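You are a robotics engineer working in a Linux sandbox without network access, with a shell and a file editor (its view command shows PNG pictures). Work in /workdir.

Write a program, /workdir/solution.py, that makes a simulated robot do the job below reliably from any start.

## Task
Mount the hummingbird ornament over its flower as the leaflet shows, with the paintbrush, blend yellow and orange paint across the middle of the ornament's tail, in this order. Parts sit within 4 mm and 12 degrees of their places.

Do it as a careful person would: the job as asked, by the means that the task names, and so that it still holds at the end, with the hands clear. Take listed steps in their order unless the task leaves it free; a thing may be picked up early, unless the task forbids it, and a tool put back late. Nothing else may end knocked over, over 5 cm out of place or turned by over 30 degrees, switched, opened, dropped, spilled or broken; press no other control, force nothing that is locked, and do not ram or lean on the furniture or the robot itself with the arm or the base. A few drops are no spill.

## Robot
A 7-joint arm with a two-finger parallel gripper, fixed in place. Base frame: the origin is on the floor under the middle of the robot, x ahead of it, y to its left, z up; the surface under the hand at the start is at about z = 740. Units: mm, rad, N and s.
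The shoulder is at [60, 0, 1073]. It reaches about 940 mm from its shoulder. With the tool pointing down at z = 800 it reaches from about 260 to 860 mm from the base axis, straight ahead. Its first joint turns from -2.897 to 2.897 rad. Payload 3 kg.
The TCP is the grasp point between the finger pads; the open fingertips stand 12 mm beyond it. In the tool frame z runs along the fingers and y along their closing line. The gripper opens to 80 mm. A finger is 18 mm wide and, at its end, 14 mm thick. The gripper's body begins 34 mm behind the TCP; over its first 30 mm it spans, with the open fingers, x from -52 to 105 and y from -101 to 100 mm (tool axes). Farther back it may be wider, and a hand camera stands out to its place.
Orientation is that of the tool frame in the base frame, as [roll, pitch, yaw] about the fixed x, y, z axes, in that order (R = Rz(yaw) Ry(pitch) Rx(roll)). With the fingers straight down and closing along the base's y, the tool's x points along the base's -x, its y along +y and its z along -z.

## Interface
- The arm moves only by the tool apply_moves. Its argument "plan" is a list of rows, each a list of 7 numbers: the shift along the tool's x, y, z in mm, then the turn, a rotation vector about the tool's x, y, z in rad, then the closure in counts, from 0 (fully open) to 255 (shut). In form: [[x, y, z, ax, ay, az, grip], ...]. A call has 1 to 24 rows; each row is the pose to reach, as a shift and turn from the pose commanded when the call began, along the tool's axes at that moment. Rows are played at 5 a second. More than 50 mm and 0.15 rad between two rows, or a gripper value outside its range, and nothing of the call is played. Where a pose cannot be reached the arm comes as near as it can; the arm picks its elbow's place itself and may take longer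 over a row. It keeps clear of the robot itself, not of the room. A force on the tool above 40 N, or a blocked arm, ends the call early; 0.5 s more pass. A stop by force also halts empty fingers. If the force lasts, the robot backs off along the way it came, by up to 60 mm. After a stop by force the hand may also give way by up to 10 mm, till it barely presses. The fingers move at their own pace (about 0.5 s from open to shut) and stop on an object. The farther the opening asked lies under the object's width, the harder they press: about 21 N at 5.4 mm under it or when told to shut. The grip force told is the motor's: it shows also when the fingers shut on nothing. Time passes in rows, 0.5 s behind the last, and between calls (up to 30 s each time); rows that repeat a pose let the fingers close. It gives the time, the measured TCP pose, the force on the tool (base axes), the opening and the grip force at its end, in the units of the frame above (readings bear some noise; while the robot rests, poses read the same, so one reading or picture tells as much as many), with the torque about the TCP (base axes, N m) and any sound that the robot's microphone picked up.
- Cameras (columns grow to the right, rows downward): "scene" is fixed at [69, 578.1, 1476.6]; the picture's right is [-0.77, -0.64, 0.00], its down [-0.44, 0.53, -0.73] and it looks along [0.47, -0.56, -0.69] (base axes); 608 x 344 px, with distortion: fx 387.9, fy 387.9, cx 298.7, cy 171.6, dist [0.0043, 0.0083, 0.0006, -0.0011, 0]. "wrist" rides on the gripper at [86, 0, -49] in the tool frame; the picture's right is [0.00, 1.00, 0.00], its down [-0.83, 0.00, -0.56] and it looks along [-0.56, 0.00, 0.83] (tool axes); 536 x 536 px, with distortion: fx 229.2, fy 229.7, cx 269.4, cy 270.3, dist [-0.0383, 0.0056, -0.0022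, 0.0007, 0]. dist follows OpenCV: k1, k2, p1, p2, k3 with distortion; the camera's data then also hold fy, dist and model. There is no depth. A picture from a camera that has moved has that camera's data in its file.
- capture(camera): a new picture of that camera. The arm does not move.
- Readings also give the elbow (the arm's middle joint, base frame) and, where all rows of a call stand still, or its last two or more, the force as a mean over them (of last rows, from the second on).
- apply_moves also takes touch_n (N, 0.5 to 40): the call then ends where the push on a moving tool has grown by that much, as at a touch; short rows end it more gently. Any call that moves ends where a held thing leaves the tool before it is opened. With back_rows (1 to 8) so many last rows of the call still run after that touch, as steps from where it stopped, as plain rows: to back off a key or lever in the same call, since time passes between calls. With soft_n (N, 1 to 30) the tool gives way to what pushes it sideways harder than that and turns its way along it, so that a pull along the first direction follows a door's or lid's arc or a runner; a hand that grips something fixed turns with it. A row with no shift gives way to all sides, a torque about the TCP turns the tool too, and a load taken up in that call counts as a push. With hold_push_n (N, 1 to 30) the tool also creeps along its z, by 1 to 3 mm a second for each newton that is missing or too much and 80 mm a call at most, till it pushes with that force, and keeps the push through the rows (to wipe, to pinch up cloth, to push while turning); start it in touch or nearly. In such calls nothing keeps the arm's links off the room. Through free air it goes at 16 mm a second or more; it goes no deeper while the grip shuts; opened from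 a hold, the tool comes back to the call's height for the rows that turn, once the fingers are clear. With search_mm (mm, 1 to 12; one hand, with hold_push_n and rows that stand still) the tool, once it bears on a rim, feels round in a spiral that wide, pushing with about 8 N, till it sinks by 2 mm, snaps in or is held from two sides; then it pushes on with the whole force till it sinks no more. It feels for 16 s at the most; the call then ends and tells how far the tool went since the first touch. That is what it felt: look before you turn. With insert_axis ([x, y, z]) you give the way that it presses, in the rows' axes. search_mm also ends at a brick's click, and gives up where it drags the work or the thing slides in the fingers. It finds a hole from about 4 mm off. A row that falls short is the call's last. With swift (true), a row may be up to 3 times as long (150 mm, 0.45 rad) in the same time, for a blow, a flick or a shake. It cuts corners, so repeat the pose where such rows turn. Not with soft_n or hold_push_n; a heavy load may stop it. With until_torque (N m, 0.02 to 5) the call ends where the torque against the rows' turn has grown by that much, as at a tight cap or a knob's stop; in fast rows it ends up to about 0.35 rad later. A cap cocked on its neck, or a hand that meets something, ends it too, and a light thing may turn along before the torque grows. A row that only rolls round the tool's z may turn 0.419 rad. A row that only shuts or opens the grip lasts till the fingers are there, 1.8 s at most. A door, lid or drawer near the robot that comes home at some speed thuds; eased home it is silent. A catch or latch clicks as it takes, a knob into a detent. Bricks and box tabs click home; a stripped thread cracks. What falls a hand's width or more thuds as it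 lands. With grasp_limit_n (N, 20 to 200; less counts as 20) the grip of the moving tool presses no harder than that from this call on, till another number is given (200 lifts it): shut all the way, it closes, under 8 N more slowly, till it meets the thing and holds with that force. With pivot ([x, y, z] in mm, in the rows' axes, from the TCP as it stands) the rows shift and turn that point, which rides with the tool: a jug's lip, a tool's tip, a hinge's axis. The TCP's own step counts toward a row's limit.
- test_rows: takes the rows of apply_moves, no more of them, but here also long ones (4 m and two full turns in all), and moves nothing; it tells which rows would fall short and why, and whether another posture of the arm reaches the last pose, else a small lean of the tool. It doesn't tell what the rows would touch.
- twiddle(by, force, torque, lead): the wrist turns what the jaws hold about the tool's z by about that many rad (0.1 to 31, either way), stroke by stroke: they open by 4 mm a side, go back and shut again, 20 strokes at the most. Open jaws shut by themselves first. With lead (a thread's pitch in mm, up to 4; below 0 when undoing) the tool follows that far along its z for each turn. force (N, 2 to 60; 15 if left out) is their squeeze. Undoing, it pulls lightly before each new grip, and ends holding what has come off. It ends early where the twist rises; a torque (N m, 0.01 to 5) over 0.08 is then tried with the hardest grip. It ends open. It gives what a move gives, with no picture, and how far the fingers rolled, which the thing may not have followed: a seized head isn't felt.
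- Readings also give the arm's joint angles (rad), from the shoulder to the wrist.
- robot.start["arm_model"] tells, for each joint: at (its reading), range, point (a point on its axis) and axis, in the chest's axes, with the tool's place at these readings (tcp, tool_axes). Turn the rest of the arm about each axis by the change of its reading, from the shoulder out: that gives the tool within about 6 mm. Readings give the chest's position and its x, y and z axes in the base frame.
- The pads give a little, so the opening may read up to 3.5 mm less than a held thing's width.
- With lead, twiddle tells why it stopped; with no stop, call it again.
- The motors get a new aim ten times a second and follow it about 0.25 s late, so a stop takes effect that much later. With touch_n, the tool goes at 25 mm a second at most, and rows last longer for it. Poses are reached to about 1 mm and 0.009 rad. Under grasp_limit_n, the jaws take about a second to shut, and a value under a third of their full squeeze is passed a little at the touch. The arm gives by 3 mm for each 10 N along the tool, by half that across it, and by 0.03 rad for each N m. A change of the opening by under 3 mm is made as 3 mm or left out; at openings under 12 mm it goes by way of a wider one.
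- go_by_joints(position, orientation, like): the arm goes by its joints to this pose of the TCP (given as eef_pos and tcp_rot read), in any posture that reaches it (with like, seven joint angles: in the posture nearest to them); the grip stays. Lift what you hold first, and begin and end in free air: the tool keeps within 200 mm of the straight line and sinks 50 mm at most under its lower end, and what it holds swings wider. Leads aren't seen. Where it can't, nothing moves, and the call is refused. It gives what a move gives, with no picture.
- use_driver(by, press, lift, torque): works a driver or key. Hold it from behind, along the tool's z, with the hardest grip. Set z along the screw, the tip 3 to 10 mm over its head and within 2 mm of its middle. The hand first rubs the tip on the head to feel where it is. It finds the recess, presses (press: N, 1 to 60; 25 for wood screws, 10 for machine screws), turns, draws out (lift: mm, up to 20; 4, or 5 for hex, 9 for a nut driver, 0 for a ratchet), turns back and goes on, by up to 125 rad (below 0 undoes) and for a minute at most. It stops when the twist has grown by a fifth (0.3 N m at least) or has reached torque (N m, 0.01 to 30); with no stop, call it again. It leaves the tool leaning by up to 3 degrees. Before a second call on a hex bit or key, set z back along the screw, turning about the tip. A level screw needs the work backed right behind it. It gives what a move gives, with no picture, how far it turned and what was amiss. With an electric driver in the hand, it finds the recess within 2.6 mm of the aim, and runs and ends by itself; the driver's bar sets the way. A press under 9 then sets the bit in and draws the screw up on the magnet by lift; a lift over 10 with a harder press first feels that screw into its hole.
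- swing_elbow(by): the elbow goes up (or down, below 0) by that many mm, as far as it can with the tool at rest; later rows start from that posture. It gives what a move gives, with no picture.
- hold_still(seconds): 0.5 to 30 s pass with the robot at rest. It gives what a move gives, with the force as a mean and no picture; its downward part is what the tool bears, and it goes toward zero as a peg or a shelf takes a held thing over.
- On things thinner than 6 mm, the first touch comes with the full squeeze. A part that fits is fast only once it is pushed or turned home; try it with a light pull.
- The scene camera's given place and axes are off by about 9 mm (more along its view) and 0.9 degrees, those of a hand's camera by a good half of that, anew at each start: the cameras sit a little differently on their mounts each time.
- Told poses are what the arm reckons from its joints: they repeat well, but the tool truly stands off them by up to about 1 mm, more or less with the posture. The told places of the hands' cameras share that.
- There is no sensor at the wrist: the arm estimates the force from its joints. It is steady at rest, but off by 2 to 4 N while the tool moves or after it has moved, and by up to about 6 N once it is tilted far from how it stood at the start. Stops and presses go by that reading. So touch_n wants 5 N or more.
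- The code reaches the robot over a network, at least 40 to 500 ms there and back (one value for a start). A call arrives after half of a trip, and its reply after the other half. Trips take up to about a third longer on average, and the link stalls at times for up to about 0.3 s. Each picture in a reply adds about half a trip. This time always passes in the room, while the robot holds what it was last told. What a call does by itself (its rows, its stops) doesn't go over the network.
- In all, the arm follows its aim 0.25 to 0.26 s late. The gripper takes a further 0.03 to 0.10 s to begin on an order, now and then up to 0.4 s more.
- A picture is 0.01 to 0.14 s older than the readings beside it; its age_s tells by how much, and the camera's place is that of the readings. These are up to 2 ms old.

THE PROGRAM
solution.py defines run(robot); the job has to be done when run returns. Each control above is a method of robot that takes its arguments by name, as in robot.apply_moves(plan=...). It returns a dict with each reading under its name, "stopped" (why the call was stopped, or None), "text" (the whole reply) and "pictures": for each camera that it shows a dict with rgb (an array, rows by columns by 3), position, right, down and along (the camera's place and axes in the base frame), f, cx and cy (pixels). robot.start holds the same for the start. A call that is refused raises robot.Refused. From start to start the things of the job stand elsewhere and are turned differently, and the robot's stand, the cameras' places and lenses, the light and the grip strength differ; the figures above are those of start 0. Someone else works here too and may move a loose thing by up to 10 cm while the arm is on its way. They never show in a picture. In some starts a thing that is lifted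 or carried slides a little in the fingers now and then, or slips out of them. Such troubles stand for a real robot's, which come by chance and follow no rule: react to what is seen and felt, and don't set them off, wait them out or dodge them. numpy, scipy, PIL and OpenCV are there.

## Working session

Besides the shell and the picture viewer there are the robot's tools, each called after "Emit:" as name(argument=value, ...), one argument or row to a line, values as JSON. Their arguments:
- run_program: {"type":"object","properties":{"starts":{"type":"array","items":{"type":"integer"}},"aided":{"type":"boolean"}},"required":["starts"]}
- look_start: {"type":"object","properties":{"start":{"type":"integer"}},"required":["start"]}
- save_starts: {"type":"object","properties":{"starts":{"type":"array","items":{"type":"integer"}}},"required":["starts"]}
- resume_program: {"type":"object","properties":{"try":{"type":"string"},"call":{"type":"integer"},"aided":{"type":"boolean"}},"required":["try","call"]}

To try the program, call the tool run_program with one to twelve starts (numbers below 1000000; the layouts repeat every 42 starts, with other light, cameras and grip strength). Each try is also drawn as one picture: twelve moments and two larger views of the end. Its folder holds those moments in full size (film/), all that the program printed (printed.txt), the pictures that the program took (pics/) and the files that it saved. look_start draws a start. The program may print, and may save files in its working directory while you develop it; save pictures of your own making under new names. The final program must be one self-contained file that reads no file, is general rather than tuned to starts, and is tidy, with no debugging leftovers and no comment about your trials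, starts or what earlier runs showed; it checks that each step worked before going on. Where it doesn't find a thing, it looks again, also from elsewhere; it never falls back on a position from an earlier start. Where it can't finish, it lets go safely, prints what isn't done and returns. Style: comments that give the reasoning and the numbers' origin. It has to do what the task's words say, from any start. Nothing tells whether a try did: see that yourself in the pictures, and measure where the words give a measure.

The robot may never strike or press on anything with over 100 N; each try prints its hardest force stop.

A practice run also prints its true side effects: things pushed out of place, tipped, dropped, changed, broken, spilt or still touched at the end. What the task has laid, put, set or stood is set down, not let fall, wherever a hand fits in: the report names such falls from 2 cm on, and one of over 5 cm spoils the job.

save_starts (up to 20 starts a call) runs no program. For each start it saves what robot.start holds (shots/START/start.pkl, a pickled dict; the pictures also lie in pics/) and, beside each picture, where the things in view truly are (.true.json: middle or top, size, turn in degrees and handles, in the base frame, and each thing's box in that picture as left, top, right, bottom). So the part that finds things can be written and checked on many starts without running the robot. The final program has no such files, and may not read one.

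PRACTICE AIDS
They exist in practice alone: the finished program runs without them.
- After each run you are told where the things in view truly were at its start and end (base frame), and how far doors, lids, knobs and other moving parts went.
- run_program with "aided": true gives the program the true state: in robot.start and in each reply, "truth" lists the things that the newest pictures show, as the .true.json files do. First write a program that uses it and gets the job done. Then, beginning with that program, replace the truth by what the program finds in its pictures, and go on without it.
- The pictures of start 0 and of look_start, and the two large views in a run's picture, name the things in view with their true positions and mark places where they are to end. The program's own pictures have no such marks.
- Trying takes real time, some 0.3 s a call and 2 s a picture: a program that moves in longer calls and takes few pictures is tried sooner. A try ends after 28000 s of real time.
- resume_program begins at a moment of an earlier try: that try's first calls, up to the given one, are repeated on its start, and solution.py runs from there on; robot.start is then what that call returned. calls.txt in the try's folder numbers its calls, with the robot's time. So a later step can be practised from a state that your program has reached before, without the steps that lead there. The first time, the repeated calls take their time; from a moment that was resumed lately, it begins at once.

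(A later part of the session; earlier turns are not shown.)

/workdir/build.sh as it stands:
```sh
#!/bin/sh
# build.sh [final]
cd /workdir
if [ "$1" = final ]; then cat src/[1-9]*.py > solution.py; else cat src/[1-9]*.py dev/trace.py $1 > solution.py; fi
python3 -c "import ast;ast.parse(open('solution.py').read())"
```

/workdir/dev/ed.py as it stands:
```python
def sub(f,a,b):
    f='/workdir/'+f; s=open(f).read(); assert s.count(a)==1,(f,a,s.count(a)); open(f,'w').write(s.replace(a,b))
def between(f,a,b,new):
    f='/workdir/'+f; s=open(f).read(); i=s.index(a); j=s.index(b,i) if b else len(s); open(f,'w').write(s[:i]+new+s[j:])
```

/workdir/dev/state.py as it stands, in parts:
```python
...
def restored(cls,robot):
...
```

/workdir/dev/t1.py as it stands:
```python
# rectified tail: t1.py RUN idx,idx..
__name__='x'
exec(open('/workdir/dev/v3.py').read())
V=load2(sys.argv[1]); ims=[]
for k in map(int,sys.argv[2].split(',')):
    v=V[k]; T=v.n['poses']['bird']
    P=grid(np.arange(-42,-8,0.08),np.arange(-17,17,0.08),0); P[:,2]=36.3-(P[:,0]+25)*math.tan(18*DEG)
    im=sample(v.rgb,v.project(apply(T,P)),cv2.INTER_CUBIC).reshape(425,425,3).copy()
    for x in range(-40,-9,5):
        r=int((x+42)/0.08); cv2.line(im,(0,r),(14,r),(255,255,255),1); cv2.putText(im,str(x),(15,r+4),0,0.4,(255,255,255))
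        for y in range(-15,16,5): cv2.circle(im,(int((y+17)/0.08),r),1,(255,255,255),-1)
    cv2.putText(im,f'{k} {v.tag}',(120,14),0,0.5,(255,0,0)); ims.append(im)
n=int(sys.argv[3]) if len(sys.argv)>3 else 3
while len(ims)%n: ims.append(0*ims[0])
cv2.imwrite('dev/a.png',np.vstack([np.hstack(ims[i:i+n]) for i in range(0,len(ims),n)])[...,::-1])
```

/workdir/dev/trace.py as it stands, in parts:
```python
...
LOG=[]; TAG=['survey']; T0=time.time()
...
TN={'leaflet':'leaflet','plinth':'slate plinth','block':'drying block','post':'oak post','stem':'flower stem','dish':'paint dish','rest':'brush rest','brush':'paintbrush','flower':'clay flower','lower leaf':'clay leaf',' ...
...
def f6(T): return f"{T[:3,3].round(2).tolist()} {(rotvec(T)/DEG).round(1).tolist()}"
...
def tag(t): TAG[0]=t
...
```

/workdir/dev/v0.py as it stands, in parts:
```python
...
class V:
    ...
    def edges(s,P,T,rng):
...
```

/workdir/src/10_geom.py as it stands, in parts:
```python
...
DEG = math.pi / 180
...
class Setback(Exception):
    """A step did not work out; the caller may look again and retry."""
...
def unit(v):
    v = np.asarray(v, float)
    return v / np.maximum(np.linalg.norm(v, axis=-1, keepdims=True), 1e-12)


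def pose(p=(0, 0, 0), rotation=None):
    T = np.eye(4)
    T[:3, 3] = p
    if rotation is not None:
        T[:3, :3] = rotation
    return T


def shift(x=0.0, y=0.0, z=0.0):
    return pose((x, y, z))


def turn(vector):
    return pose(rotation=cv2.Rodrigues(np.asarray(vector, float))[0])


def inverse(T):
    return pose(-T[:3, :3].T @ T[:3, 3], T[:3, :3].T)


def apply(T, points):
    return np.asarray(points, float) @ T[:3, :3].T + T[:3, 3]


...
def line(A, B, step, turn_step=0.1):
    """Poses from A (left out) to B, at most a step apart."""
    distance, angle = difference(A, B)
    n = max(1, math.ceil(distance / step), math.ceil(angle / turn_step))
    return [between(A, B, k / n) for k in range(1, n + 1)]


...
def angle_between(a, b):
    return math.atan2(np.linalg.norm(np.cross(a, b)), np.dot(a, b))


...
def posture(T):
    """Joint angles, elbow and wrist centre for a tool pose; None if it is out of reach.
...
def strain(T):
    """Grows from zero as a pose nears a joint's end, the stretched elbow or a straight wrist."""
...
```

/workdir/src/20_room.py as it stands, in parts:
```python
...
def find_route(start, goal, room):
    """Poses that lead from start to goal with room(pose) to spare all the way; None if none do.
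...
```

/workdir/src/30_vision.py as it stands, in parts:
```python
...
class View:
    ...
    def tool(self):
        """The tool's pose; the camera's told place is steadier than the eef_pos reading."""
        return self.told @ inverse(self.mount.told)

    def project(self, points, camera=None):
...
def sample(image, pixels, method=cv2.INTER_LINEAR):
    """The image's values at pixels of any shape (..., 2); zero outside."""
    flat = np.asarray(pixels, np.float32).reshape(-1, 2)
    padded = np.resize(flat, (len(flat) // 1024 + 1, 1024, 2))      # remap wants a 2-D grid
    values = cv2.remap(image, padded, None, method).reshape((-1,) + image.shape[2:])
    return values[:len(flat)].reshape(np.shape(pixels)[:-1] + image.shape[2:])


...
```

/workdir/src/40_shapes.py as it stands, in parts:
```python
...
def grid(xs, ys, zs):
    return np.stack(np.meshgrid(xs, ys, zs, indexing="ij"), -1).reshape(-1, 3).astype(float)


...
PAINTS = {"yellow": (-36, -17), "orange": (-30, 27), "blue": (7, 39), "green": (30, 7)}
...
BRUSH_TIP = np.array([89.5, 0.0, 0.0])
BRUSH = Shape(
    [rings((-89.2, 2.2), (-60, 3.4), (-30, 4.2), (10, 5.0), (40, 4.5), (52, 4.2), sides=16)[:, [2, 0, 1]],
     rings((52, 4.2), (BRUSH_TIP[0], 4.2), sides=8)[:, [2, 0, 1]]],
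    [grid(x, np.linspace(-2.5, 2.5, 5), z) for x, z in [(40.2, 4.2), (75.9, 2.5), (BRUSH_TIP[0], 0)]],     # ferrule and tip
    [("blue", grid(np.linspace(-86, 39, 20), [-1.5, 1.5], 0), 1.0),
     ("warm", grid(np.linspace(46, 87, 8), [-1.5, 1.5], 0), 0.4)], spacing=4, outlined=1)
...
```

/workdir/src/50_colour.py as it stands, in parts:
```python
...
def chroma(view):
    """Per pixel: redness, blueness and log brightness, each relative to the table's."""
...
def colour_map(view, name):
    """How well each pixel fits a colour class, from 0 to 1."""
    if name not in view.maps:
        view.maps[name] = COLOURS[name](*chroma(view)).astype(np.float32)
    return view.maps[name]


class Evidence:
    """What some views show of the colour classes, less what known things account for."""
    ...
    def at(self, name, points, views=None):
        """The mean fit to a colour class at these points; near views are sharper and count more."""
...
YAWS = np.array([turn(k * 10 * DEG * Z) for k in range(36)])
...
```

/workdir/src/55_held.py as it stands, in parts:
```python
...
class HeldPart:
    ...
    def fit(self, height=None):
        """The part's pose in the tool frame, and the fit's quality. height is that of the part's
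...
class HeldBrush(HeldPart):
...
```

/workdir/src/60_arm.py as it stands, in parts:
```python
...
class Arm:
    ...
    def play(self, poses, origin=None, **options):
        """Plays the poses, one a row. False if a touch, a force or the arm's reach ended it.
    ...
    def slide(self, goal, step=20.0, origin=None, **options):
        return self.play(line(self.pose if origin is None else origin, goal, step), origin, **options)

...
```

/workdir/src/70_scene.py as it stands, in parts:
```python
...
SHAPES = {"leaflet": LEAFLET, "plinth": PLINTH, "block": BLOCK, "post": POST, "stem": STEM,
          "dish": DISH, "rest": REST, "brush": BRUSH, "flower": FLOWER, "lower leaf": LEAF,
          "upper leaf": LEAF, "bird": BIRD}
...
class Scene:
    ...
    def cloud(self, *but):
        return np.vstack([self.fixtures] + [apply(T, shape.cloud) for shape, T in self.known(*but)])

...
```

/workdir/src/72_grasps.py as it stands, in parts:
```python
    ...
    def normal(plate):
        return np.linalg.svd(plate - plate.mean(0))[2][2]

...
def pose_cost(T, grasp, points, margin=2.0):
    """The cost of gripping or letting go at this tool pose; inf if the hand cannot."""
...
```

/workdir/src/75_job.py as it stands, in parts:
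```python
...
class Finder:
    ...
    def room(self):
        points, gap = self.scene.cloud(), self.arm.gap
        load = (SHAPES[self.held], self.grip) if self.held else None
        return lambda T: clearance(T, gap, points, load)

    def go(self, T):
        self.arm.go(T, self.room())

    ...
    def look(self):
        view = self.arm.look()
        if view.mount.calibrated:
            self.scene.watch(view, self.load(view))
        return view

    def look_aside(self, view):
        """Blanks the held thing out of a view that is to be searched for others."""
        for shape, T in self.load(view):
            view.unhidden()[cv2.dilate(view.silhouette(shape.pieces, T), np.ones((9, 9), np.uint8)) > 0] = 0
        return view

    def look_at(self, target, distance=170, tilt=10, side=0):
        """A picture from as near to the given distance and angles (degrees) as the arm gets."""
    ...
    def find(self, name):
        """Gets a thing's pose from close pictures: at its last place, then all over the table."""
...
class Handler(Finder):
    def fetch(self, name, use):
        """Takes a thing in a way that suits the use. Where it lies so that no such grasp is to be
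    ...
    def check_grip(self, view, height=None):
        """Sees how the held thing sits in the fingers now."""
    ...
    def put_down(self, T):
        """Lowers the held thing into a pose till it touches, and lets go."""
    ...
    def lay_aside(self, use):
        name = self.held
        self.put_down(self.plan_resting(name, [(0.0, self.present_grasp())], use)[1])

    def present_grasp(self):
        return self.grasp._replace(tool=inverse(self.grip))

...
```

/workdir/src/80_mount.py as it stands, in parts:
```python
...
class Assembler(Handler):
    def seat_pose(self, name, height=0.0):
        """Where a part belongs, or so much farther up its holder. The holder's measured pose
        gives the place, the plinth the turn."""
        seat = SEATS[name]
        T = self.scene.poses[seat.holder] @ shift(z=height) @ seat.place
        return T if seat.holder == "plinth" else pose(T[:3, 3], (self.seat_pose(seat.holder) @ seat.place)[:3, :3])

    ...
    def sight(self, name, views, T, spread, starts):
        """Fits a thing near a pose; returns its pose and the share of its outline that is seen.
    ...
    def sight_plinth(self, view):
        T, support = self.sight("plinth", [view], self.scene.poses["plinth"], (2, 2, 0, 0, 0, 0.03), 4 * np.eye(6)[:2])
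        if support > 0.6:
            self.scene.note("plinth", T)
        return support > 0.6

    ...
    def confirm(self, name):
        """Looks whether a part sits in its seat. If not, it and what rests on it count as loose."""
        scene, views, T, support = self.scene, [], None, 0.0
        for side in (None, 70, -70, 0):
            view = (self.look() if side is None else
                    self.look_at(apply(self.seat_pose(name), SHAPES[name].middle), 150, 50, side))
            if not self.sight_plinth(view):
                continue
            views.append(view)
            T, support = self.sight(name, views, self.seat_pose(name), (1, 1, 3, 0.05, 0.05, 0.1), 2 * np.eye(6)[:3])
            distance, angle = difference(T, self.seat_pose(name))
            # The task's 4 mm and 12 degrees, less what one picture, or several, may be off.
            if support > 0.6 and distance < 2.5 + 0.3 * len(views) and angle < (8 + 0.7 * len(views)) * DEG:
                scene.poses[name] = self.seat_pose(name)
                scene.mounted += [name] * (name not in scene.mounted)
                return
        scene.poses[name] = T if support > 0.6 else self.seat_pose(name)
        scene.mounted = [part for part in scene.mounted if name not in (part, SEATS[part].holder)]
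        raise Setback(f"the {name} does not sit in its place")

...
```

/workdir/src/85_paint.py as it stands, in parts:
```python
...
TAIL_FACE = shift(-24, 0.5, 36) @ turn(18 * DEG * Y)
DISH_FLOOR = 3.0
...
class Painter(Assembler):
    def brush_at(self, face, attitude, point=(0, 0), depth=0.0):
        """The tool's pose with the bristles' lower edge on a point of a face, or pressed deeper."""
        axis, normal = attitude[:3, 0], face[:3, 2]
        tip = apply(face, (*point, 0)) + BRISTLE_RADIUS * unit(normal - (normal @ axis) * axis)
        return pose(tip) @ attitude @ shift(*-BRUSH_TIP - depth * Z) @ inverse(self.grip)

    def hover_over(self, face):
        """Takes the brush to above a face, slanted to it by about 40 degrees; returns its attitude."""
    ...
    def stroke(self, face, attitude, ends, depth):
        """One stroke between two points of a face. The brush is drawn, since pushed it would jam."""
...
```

```bash
cd /workdir && cat > dev/x2.py <<'E'

def tr(name):
    return [(t['centre'],t['yaw'],t['tilt']) for t in LOG[-1]['truth'] if t['name']==TN[name]]
def tipinfo(job,v,face):
    g,q=HeldBrush(v,BRUSH,job.grip,[]).fit(); B=v.tool@g
    return f"p{len(LOG)-1} q{q:.2f} tip in tool {apply(g,BRUSH_TIP)[[0,2]].round(1)} tip over face {apply(inverse(face)@B,BRUSH_TIP).round(1)} F{job.arm.force} dish{tr('dish')} bird{tr('bird')}"
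def peek(job,face,att,txt):
    T=job.brush_at(face,att); side=max((shift(z=12)@T@shift(y=s) for s in (18,-18)),key=job.room())
    job.arm.slide(shift(z=8)@job.arm.pose,4); job.arm.slide(side,6); v=job.look(); print(txt,tipinfo(job,v,face)); return v
def _run(robot):
    job=restored(Painter,robot); s=job.scene; arm=job.arm
    tag('bird'); tail=apply(s.poses['bird'],(-15,0,36))
    vs=[job.look_at(tail,130,t,a) for t,a in [(10,0),(45,90)]]
    T,q=job.sight('bird',vs,job.seat_pose('bird'),(0.7,0.7,1.5,0.04,0.04,0.12),[0.1*np.eye(6)[5]]); s.poses['bird']=T; print(tr('bird'))
    job.find('dish'); job.fetch('brush',lambda g:0.0)
    colour='blue'; tag('dip '+colour); face=s.poses['dish']@shift(*PAINTS[colour],DISH_FLOOR)
    att=job.hover_over(face); print('attitude',att[:3,0]); job.check_grip(job.look())
    arm.slide(job.brush_at(face,att,(0,0),-6),6)
    for d in (0,2,3.5,5,6.5,8,-6):
        arm.slide(job.brush_at(face,att,(0,0),d),1.5); v=job.look(); print('depth',d,tipinfo(job,v,face))
    arm.slide(shift(z=20)@arm.pose,6); job.check_grip(job.look())
    tag('paint '+colour); face=s.poses['bird']@TAIL_FACE
    att=job.hover_over(face); print('attitude',att[:3,0],'bird x',face[:3,0]); job.check_grip(job.look())
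    peek(job,face,att,'before')
    arm.slide(job.brush_at(face,att,(0,0),-6),6)
    for d in (2,4,6,7.5):
        arm.slide(job.brush_at(face,att,(0,0),d),1.5); v=job.look(); print('depth',d,tipinfo(job,v,face))
    peek(job,face,att,'dab')
    job.stroke(face,att,[(-3,-6),(3,-6)],8.5); v=peek(job,face,att,'stroke')
    job.stroke(face,att,[(-3,6),(3,6)],9.5); v=peek(job,face,att,'stroke')
    job.check_grip(v)
    arm.slide(shift(z=30)@arm.pose,6)
    job.look_at(tail+25*Y+25*X,100,10)
E
./build.sh "dev/state.py dev/x2.py"
```

```text
(no output)
```

Emit:
resume_program(
  try="014_start0",
  call=308,
  aided=true,
)

```text
start 0: the program ran to its end; ended at 763 s after 74 calls; force stops 0; side effects: none; picture: runs/017_start0/film.png
truly, at the start (base frame, mm): slate plinth middle [620.0, 14.0, 750.0], turned -92.0 degrees; oak post middle [649.0, 235.0, 789.0], turned -70.0 degrees; flower stem middle [666.0, 188.0, 778.0], turned -70.0 degrees; clay leaf middle [510.0, 130.0, 746.0], turned 104.0 degrees; clay leaf middle [369.0, 218.0, 746.0], turned -167.0 degrees; clay flower middle [505.0, 429.0, 755.0], turned 115.0 degrees; hummingbird ornament middle [388.0, 13.0, 758.0], turned 173.0 degrees; paintbrush middle [610.0, -210.0, 753.0], turned -146.0 degrees; paint dish middle [588.0, -168.0, 745.0], turned 4.0 degrees; brush rest middle [570.0, -280.0, 750.0], turned 0.0 degrees
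truly, at the end (base frame, mm): slate plinth middle [620.0, 14.0, 750.0], turned -92.0 degrees; oak post middle [626.0, 48.0, 789.0], turned -92.0 degrees; clay leaf middle [590.0, -15.0, 778.0], turned 174.0 degrees; clay leaf middle [610.0, -38.0, 766.0], turned -92.0 degrees; clay flower middle [610.0, -17.0, 815.0], turned -8.0 degrees; hummingbird ornament middle [628.0, 40.0, 849.0], turned -92.0 degrees; paintbrush middle [694.0, 107.0, 856.0], turned -157.0 degrees; leaflet middle [848.0, 136.0, 873.0], turned -93.0 degrees; drying block middle [640.0, 258.0, 749.0], turned -70.0 degrees; paint dish middle [587.0, -170.0, 745.0], turned 5.0 degrees; brush rest middle [570.0, -280.0, 750.0], turned 0.0 degrees
3] F[-1.2  0.4  1. ] dish[([587.0, -168.0, 745.0], 5.0, 0)] bird[([628.0, 40.0, 849.0], -92.0, 0)]
depth 5 p13 q0.88 tip in tool [79.8  7.2] tip over face [-0.   0.8 -0.2] F[-0.4 -0.4  0.6] dish[([587.0, -168.0, 745.0], 5.0, 0)] bird[([628.0, 40.0, 849.0], -92.0, 0)]
depth 6.5 p14 q0.89 tip in tool [79.   7.9] tip over face [ 0.5  2.8 -0.6] F[-1.  -1.5  1.5] dish[([587.0, -169.0, 745.0], 5.0, 0)] bird[([628.0, 40.0, 849.0], -92.0, 0)]
depth 8 p15 q0.87 tip in tool [79.5  5. ] tip over face [-0.4  0.3 -0.7] F[-0.5 -0.7  0.3] dish[([587.0, -170.0, 745.0], 5.0, 0)] bird[([628.0, 40.0, 849.0], -92.0, 0)]
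depth -6 p16 q0.84 tip in tool [78.8  7.3] tip over face [ 0.7 -5.9  8.4] F[-0.6 -0.7 -0.5] dish[([587.0, -170.0, 745.0], 5.0, 0)] bird[([628.0, 40.0, 849.0], -92.0, 0)]
    grip p17 q0.91 [-0.3, -0.3] 1.6 truth d[-0.1, 0.1, 1.4] yaw-80.0 tilt43 z[769.0, 898.0] 
attitude [ 0.7  -0.12 -0.71] bird x [-0.04 -0.95 -0.3 ]
    grip p18 q0.89 [-0.9, 0.1] -0.2 truth d[0.0, 0.3, 0.7] yaw-10.0 tilt44 z[892.0, 1024.0] 
before p19 q0.88 tip in tool [78.4  6.1] tip over face [-20.8   3.7   9.1] F[-1.5  0.8 -1.6] dish[([587.0, -170.0, 745.0], 5.0, 0)] bird[([628.0, 40.0, 849.0], -92.0, 0)]
depth 2 p20 q0.87 tip in tool [78.3  6.3] tip over face [0.6 0.7 1.9] F[-0.7  1.5 -0.4] dish[([587.0, -170.0, 745.0], 5.0, 0)] bird[([628.0, 40.0, 849.0], -92.0, 0)]
depth 4 p21 q0.88 tip in tool [78.4  5.6] tip over face [0.6 0.1 0.4] F[-1.   1.5 -0.1] dish[([587.0, -170.0, 745.0], 5.0, 0)] bird[([627.0, 40.0, 849.0], -92.0, 1)]
depth 6 p22 q0.88 tip in tool [78.3  3.9] tip over face [ 0.5 -0.4 -0. ] F[-1.3  1.   0. ] dish[([587.0, -170.0, 745.0], 5.0, 0)] bird[([627.0, 41.0, 849.0], -92.0, 1)]
depth 7.5 p23 q0.88 tip in tool [78.3  3. ] tip over face [ 0.5 -0.6  0.2] F[-1.3  1.3 -0.6] dish[([587.0, -170.0, 745.0], 5.0, 0)] bird[([627.0, 41.0, 849.0], -92.0, 2)]
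dab p24 q0.82 tip in tool [78.   4.1] tip over face [-21.    5.9  10.9] F[-2.1  0.5 -2.4] dish[([587.0, -170.0, 745.0], 5.0, 0)] bird[([628.0, 40.0, 849.0], -92.0, 0)]
stroke p25 q0.85 tip in tool [78.   2.9] tip over face [-21.4   7.6  11. ] F[-3.2 -0.5 -1.2] dish[([587.0, -170.0, 745.0], 5.0, 0)] bird[([628.0, 40.0, 849.0], -92.0, 0)]
stroke p26 q0.85 tip in tool [78.   2.5] tip over face [-21.1   7.1  11.2] F[-1.2  0.4 -0.9] dish[([587.0, -170.0, 745.0], 5.0, 0)] bird[([628.0, 40.0, 849.0], -92.0, 0)]
    grip p26 q0.85 [-0.7, 1.6] 3.7 truth d[-0.8, 0.9, -0.2] yaw-10.0 tilt42 z[865.0, 991.0] 
pictures 28 real 1079 robot 762.8
```

```bash
cd /workdir && sed -n 7,12p runs/017_start0/printed.txt | cut -c1-150; python3 dev/v3.py 017_start0 10r,11r,12r,13r,15r,17r,20r,21r,22r,24r,25r,26r 90 2 4 130
```

```text
attitude [ 0.12 -0.7  -0.71]
    grip p9 q0.96 [-0.6, -0.3] 1.9 truth d[-0.3, 0.9, 0.7] yaw-80.0 tilt43 z[786.0, 915.0] 
depth 0 p10 q0.93 tip in tool [79.2  8.6] tip over face [ 0.  -0.9  2.5] F[-2.1 -0.8  1.6] dish[([587.0, -168.0, 745.0], 5.0, 0)] bird[([628.0, 40.0, 
depth 2 p11 q0.92 tip in tool [79.3  8.5] tip over face [ 0.8 -1.4  2. ] F[-0.4 -0.6  1.2] dish[([587.0, -168.0, 745.0], 5.0, 0)] bird[([628.0, 40.0, 
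depth 3.5 p12 q0.92 tip in tool [79.2  8.7] tip over face [-0.4  0.8  0.3] F[-1.2  0.4  1. ] dish[([587.0, -168.0, 745.0], 5.0, 0)] bird[([628.0, 40.0
depth 5 p13 q0.88 tip in tool [79.8  7.2] tip over face [-0.   0.8 -0.2] F[-0.4 -0.4  0.6] dish[([587.0, -168.0, 745.0], 5.0, 0)] bird[([628.0, 40.0, 
```

View /workdir/dev/a.png

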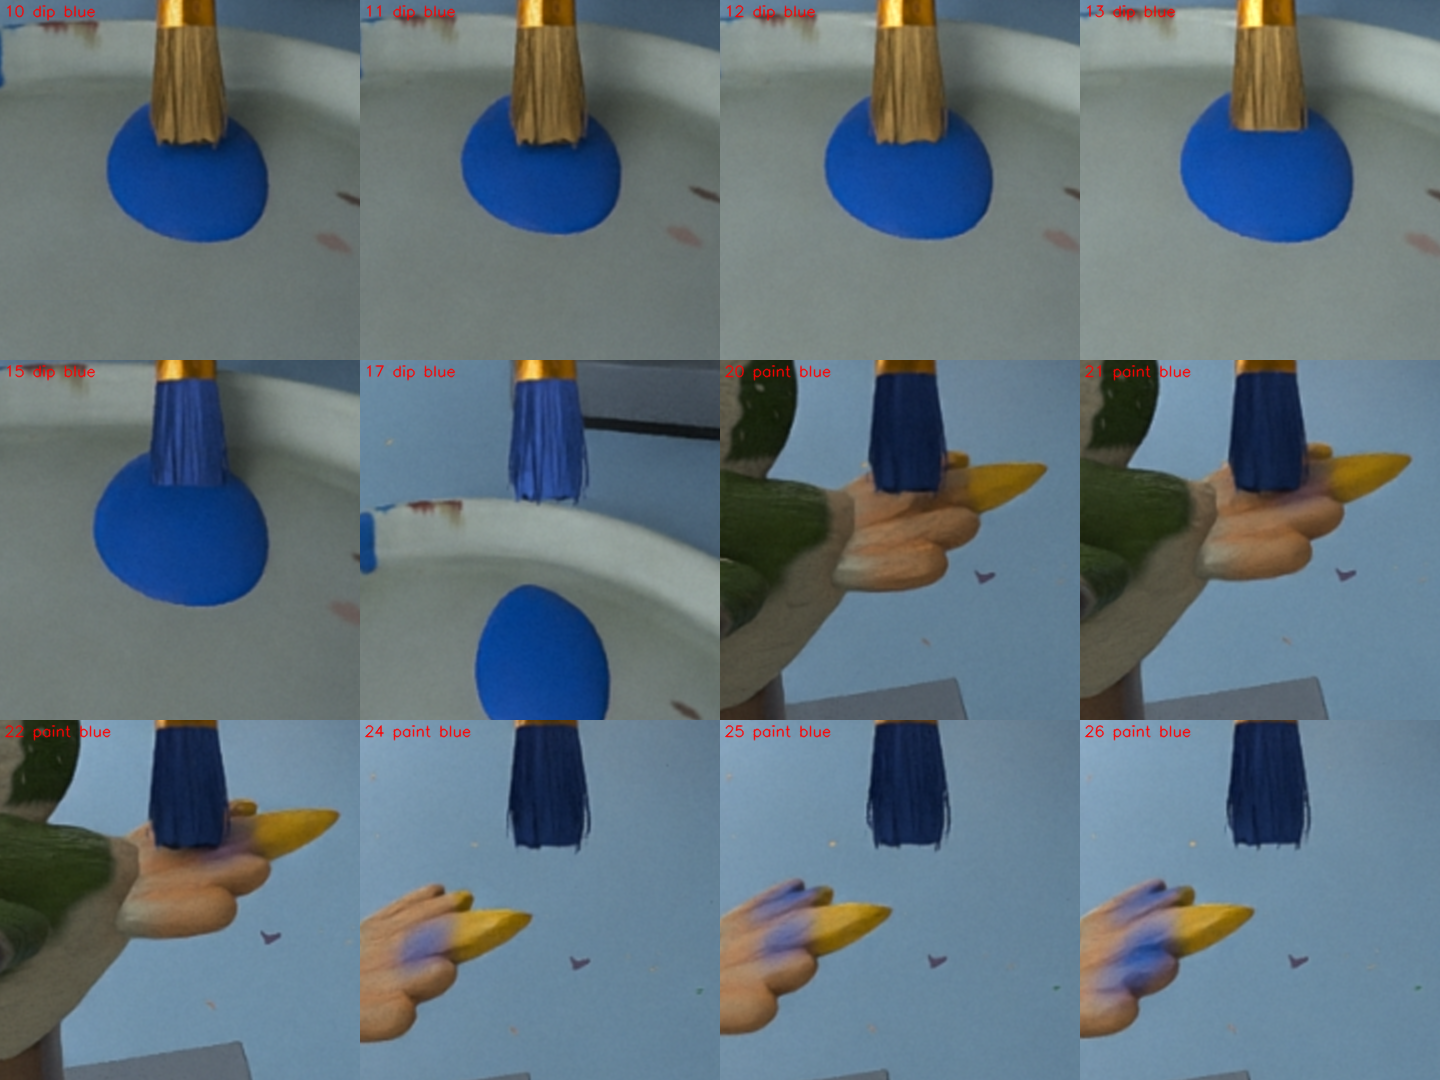

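```bash
cd /workdir && python3 dev/t1.py 017_start0 0,19,24,25,26,27 3
```

```text
(no output)
```

View /workdir/dev/a.png

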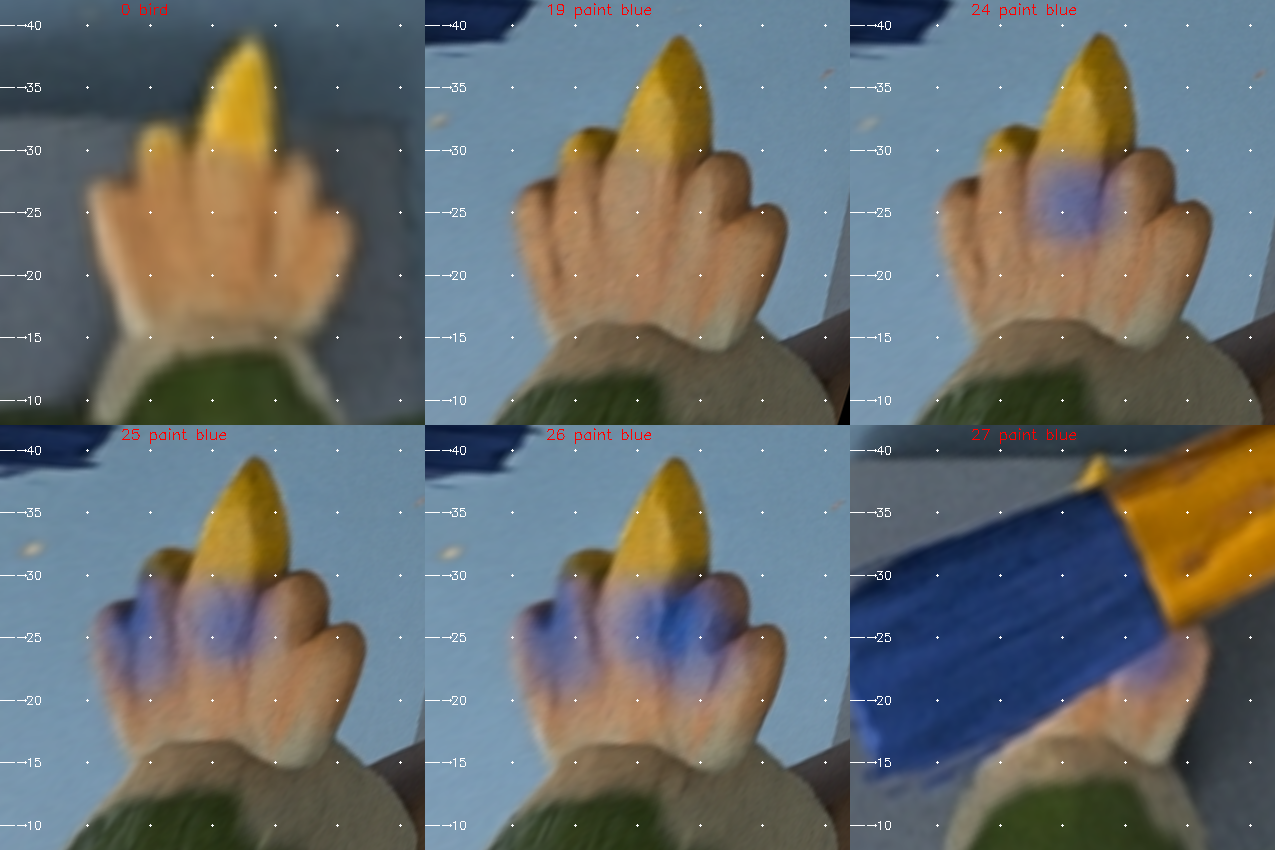

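```bash
cd /workdir && cat > src/85_paint.py <<'E'


# ---------------------------------------------------------------------------------------------
# Painting. A stroke takes 1 to 2 N, less than the arm can feel. But at that force the brush
# pivots between the pads, so it is pressed past the surface by more than any error, square to
# its length: its tip then stays put, and cannot press any harder.
# ---------------------------------------------------------------------------------------------

# A face has z as its normal. That of the tail lies in its middle, with x towards the body.
TAIL_FACE = shift(-24, 0.5, 36) @ turn(18 * DEG * Y)
DISH_FLOOR = 2.4
BRISTLES, BRISTLE_RADIUS = BRUSH_TIP - 4.7 * X, 3.5     # they touch things like a ball of this size
PRESS = 4.0     # 2.5 mm are taken up by the give of pads and bird; the rest covers the errors
# The tail is 20 mm wide and a stroke 7 mm, with soft edges. The strokes lie side by side and
# follow the feathers, since strokes from side to side would twist the bird on its peg. Yellow
# leads at the tip's end and orange at the body's; in between the two are mixed.
STROKES = {"yellow": [[(-4 + 0.025 * y * y, y), (2, y)] for y in (0, -3.5, 3.5, -7, 7)],
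           "orange": [[(-1.5, y), (4, y)] for y in (-2.2, 2.2, -6.6, 6.6)]}
# How each paint changes what it covers, as weights of redness and blueness.
TINTS = {"yellow": (0, -1), "orange": (1, 0)}


def tint(view, colour, points):
    return sample(np.tensordot(TINTS[colour], chroma(view)[:2], 1).astype(np.float32), view.project(points))


class Painter(Assembler):
    def __init__(self, robot):
        super().__init__(robot)
        self.brush_home = None
        self.unpainted = {colour: list(strokes) for colour, strokes in STROKES.items()}

    def brush_at(self, face, attitude, point=(0, 0), depth=0.0):
        """The tool's pose with the bristles on a point of a face, or pressed deeper."""
        return (pose(apply(face, (*point, BRISTLE_RADIUS))) @ attitude @ shift(*-BRISTLES - depth * Z)
                @ inverse(self.grip))

    def hover_over(self, face):
        """Takes the brush to above a face, slanted to it by about 40 degrees; returns its attitude."""
        room, present, options = self.room(), posture(self.arm.pose), []
        for yaw, pitch in itertools.product(YAWS, (25, 35, 45, 55)):
            attitude = yaw @ turn(pitch * DEG * Y)
            T = shift(z=15) @ self.brush_at(face, attitude)
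            spare = room(T)
            if spare > 8:
                slant = angle_between(attitude[:3, 0], face[:3, 2]) - 90 * DEG
                way = 0.0 if present is None else np.abs(posture(T)[0] - present[0]).max()
                options.append((strain(T) + 3 * abs(slant - 40 * DEG) + 0.1 * way + 4 / spare, attitude))
        for cost, attitude in sorted(options, key=lambda option: option[0]):
            goal = shift(z=40) @ self.brush_at(face, attitude)
            if cost < 10 and find_route(self.arm.pose, goal, room):
                self.go(goal)
                return attitude
        raise Setback("the brush cannot get there")

    def guide(self, stops):
        """Moves through (pose, step) pairs, and backs off from anything that is felt."""
        way, last = [], self.arm.pose
        for T, step in stops:
            way, last = way + line(last, T, step), T
        if not self.arm.play(way, touch_n=10):
            self.arm.slide(shift(z=20) @ self.arm.pose, 4)
            raise Setback("the brush met something")

    def peek(self, face, attitude):
        """A picture from just above a face and to one side, where the brush does not hide it."""
        T = shift(z=16) @ self.brush_at(face, attitude)
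        self.guide([(T, 5), (max((T @ shift(y=side) for side in (15, -15)), key=self.room()), 5)])
        view = self.look()
        self.check_grip(view)
        return view

    def stroke(self, face, attitude, ends, depth):
        """One stroke between two points of a face. The brush is drawn, since pushed it would jam."""
        start, end = sorted(ends, key=lambda point: -apply(face, (*point, 0)) @ attitude[:3, 0])
        self.guide([(self.brush_at(face, attitude, point, down), step) for point, down, step in [
            (start, -8, 5), (start, depth, 1.5), (end, depth, 1.5), (end, -8, 3)]])

    def dip(self, colour):
        """Draws the brush through the middle of a puddle, till its bristles show that colour."""
        face = self.scene.poses["dish"] @ shift(*PAINTS[colour], DISH_FLOOR)
        attitude = self.hover_over(face)
        view = self.peek(face, attitude)
        around = grid(range(-18, 19, 2), range(-18, 19, 2), 1)
        seen = Evidence([self.look_aside(view)]).at(colour, apply(face, around))
        print("    puddle", seen.sum(), np.average(around, 0, seen + 1e-9))
        if seen.sum() < 30:     # of some 70 points that a puddle covers
            self.find("dish")
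            raise Setback(f"the {colour} paint was not where it had been")
        middle, along = np.average(around, 0, seen)[:2], unit((attitude[:3, 0] @ face[:3, :3])[:2])
        for extra in (0, 1.5, 3):
            self.stroke(face, attitude, [middle + 2 * along, middle - 2 * along], PRESS + extra)
            view = self.peek(face, attitude)
            bristles = apply(view.tool @ self.grip, grid(range(79, 87), [-2, 0, 2], 1))
            print("    bristles", [sample(c, view.project(bristles)).mean().round(2) for c in chroma(view)], sample(colour_map(view, colour), view.project(bristles)).mean())
            if sample(colour_map(view, colour), view.project(bristles)).mean() > 0.4:
                return
        raise Setback(f"the brush does not take up the {colour} paint")

    def sight_tail(self, view):
        """The bird may sit up to 12 degrees askew, which moves its tail by 5 mm."""
        T, support = self.sight("bird", [view], self.seat_pose("bird"), (0.8, 0.8, 1, 0.03, 0.03, 0.12),
                                np.outer([0.08, 0.16], np.eye(6)[5]))
        if support < 0.5:
            self.confirm("bird")
            raise Setback("the bird was not where it had been")
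        self.scene.poses["bird"] = T
        return T @ TAIL_FACE

    def paint(self, colour):
        """Makes the strokes that are still wanting, and keeps those that left no paint."""
        if self.held is None:
            self.find("dish")
            self.fetch("brush", self.brush_use)
        self.dip(colour)
        face = self.scene.poses["bird"] @ TAIL_FACE
        attitude = self.hover_over(face)
        before = self.peek(face, attitude)
        face, strokes = self.sight_tail(before), self.unpainted[colour]
        for k, ends in enumerate(strokes):
            # The brush stays pivoted, so each stroke goes a little deeper.
            self.stroke(face, attitude, ends, PRESS + 0.4 * k)
        after = self.peek(face, attitude)
        faces = {before: face, after: self.sight_tail(after)}

        def gain(ends):
            points = np.c_[np.linspace(*ends, 8), np.zeros(8)]
            old, new = (np.median(tint(view, colour, apply(T, points))) for view, T in faces.items())
            print("    gain", ends, round(old, 2), round(new, 2))
            return new - old

        self.unpainted[colour] = [ends for ends in strokes if gain(ends) < 0.0]

    def brush_use(self, grasp):
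        """It has to go back to where it first lay."""
        if self.brush_home is None:
            return 0.0
        return min(cost for cost, _ in self.brush_places(grasp))

    def brush_places(self, grasp):
        """Poses at or near the brush's own place, with the cost of letting go there."""
        points = self.scene.cloud("brush")
        for x, y, z, yaw in itertools.product((0, -15, 15), (0, -15, 15), (0, 4, 8, 12), (0, -12, 12)):
            T = shift(z=z) @ self.brush_home @ shift(x, y) @ turn(yaw * DEG * Z)
            yield math.hypot(x, y, yaw) / 8 + z / 5 + pose_cost(T @ grasp.tool, grasp, points, 0.5), T

    def take(self, name, grasp):
        T = self.scene.poses[name]
        super().take(name, grasp)
        if name == "brush" and self.brush_home is None:
            self.brush_home = T

    def put_brush_back(self):
        if self.held is None:
            self.fetch("brush", self.brush_use)
        cost, T = min(self.brush_places(self.present_grasp()), key=lambda option: option[0])
        if cost == math.inf:
            self.lay_aside(self.brush_use)
            raise Setback("the brush cannot be put back as it is held")
        self.put_down(T)
        self.find("brush")
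E
python3 - <<'E'
exec(open('/workdir/dev/ed.py').read())
sub('src/80_mount.py','''        for side in (None, 70, -70, 0):
            view = (self.look() if side is None else
                    self.look_at(apply(self.seat_pose(name), SHAPES[name].middle), 150, 50, side))
            if not self.sight_plinth(view):
                continue
''','''        for side in (None, 70, -70, 0, 120):
            view = (self.look() if side is None else
                    self.look_at(apply(self.seat_pose(name), SHAPES[name].middle), 150, 50, side))
            if not self.sight_plinth(view):
                if side is not None:
                    self.find("plinth")     # someone may have moved it
                    views = []
                continue
''')
E
cat > dev/x2.py <<'E'

def _run(robot):
    job=restored(Painter,robot); s=job.scene; arm=job.arm
    for c in STROKES:
        tag('paint '+c); job.paint(c)
    job.put_brush_back()
    print('home',f6(job.brush_home),f6(s.poses['brush']))
    tag('end'); job.look_at(apply(s.poses['bird'],(-24,0,36)),100,10)
    job.look_at(s.middle('brush')+50*s.poses['brush'][:3,0],130,20)
E
./build.sh "dev/state.py dev/x2.py"
```

```text
(no output)
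```

Emit:
resume_program(
  try="014_start0",
  call=308,
  aided=true,
)

```text
start 0: the program ran to its end; ended at 812 s after 65 calls; force stops 0; side effects: none; picture: runs/018_start0/film.png
truly, at the start (base frame, mm): slate plinth middle [620.0, 14.0, 750.0], turned -92.0 degrees; oak post middle [649.0, 235.0, 789.0], turned -70.0 degrees; flower stem middle [666.0, 188.0, 778.0], turned -70.0 degrees; clay leaf middle [510.0, 130.0, 746.0], turned 104.0 degrees; clay leaf middle [369.0, 218.0, 746.0], turned -167.0 degrees; clay flower middle [505.0, 429.0, 755.0], turned 115.0 degrees; hummingbird ornament middle [388.0, 13.0, 758.0], turned 173.0 degrees; paintbrush middle [610.0, -210.0, 753.0], turned -146.0 degrees; paint dish middle [588.0, -168.0, 745.0], turned 4.0 degrees; brush rest middle [570.0, -280.0, 750.0], turned 0.0 degrees
truly, at the end (base frame, mm): slate plinth middle [620.0, 14.0, 750.0], turned -92.0 degrees; oak post middle [626.0, 49.0, 789.0], turned -91.0 degrees; clay leaf middle [590.0, -15.0, 778.0], turned 174.0 degrees; clay leaf middle [610.0, -38.0, 766.0], turned -92.0 degrees; clay flower middle [610.0, -17.0, 815.0], turned -8.0 degrees; hummingbird ornament middle [629.0, 41.0, 849.0], turned -90.0 degrees; paintbrush middle [609.0, -210.0, 753.0], turned -147.0 degrees; brush rest middle [570.0, -280.0, 750.0], turned 0.0 degrees; paint dish middle [581.0, -167.0, 745.0], turned 4.0 degrees
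found dish p2 [589.0, -167.0, 744.0] tilt 0 truth d[1.4, 0.9, -0.5] yaw4.0 tilt0 z[740.0, 749.0]
found brush p4 [610.0, -209.0, 754.0] tilt 0 truth d[-0.4, 1.1, 0.6] yaw-146.0 tilt2 z[747.0, 760.0]
  take brush #11 at [10.0, 0.0, 10.0] z [0.0, 0.0, -1.0] y [0.0, -1.0, 0.0]
    #17 1 {'grasp_limit_n': 25.0} -> z763.5 gap8.7 F[-0.2, -0.4, 0.5] 
    grip p7 q0.92 [-0.4, -0.1] 2.4 truth d[0.5, 0.9, 0.6] yaw-90.0 tilt32 z[757.0, 861.0] 
    puddle 91.76778218921191 [-4.1 -3.1  1. ]
    grip p8 q0.91 [-0.4, -0.2] 1.5 truth d[-0.3, 0.6, 0.9] yaw-90.0 tilt33 z[756.0, 863.0] 
    bristles [np.float32(0.51), np.float32(-2.32), np.float32(-0.01)] 1.0
    grip p9 q0.89 [-0.0, 0.0] -0.0 truth d[0.2, 1.0, 0.2] yaw-10.0 tilt44 z[866.0, 999.0] 
    sight bird p9 0.65 [0.19, 0.77, 0.77] [0.4, -0.4, -1.6] 
    grip p10 q0.85 [-0.6, 0.1] 2.5 truth d[-0.1, 0.3, 0.4] yaw-10.0 tilt42 z[867.0, 994.0] 
    sight bird p10 0.64 [0.16, 0.61, 0.42] [0.7, -0.4, -0.8] 
    gain [(-4.0, 0), (2, 0)] 0.41 0.98
    gain [(-3.69375, -3.5), (2, -3.5)] 0.52 1.12
    gain [(-3.69375, 3.5), (2, 3.5)] 0.49 1.13
    gain [(-2.775, -7), (2, -7)] 0.51 0.6
    gain [(-2.775, 7), (2, 7)] 0.58 1.28
    grip p11 q0.77 [-0.8, 0.0] 0.1 truth d[0.7, 0.1, 0.8] yaw-10.0 tilt44 z[756.0, 888.0] 
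    puddle 77.79559271547012 [-3.15 -0.52  1.  ]
    grip p12 q0.72 [-0.5, -0.2] 1.6 truth d[0.1, 0.2, 1.2] yaw-10.0 tilt42 z[757.0, 885.0] 
    bristles [np.float32(0.86), np.float32(-1.55), np.float32(-1.13)] 1.0
    grip p13 q0.67 [-1.4, 0.8] 0.7 truth d[-0.3, 1.0, 0.3] yaw20.0 tilt34 z[866.0, 974.0] 
    sight bird p13 0.53 [0.01, -0.63, -0.26] [-0.8, 1.4, -4.2] 
    grip p14 q0.63 [-0.6, -0.6] 1.8 truth d[0.2, 0.8, 0.9] yaw21.0 tilt32 z[868.0, 972.0] 
    sight bird p14 0.61 [-0.09, -0.06, 0.07] [0.3, -0.5, 0.5] 
    gain [(-1.5, -2.2), (4, -2.2)] 0.47 0.54
    gain [(-1.5, 2.2), (4, 2.2)] 0.48 0.56
    gain [(-1.5, -6.6), (4, -6.6)] 0.51 0.61
    gain [(-1.5, 6.6), (4, 6.6)] 0.47 0.56
  PUT DOWN brush #50 [609.69, -208.78, 753.6] [-0.5, -0.2, -146.5]
    grip p15 q0.73 [0.1, 0.1] 0.4 truth d[0.4, 1.6, 1.3] yaw-146.0 tilt1 z[776.0, 789.0] 
    #54 18 {'touch_n': 5.5} -> z763.4 gap8.7 F[-1.1, -0.2, -0.9] stopped in row 18: the force on the tool changed by as much as was ask
found brush p17 [609.0, -209.0, 754.0] tilt 1 truth d[0.1, 0.8, 0.5] yaw-147.0 tilt3 z[747.0, 760.0]
home [609.69, -208.78, 753.6] [-0.5, -0.2, -146.5] [609.23, -209.08, 753.53] [-0.9, -0.3, -146.5]
pictures 20 real 273 robot 811.8
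```

```bash
cd /workdir; python3 dev/t1.py 018_start0 9,10,13,14,18 3; cp dev/a.png dev/b.png; python3 dev/v3.py 018_start0 8,11,12,13,14,19r 200 1.15 3 230
```

```text
(no output)
```

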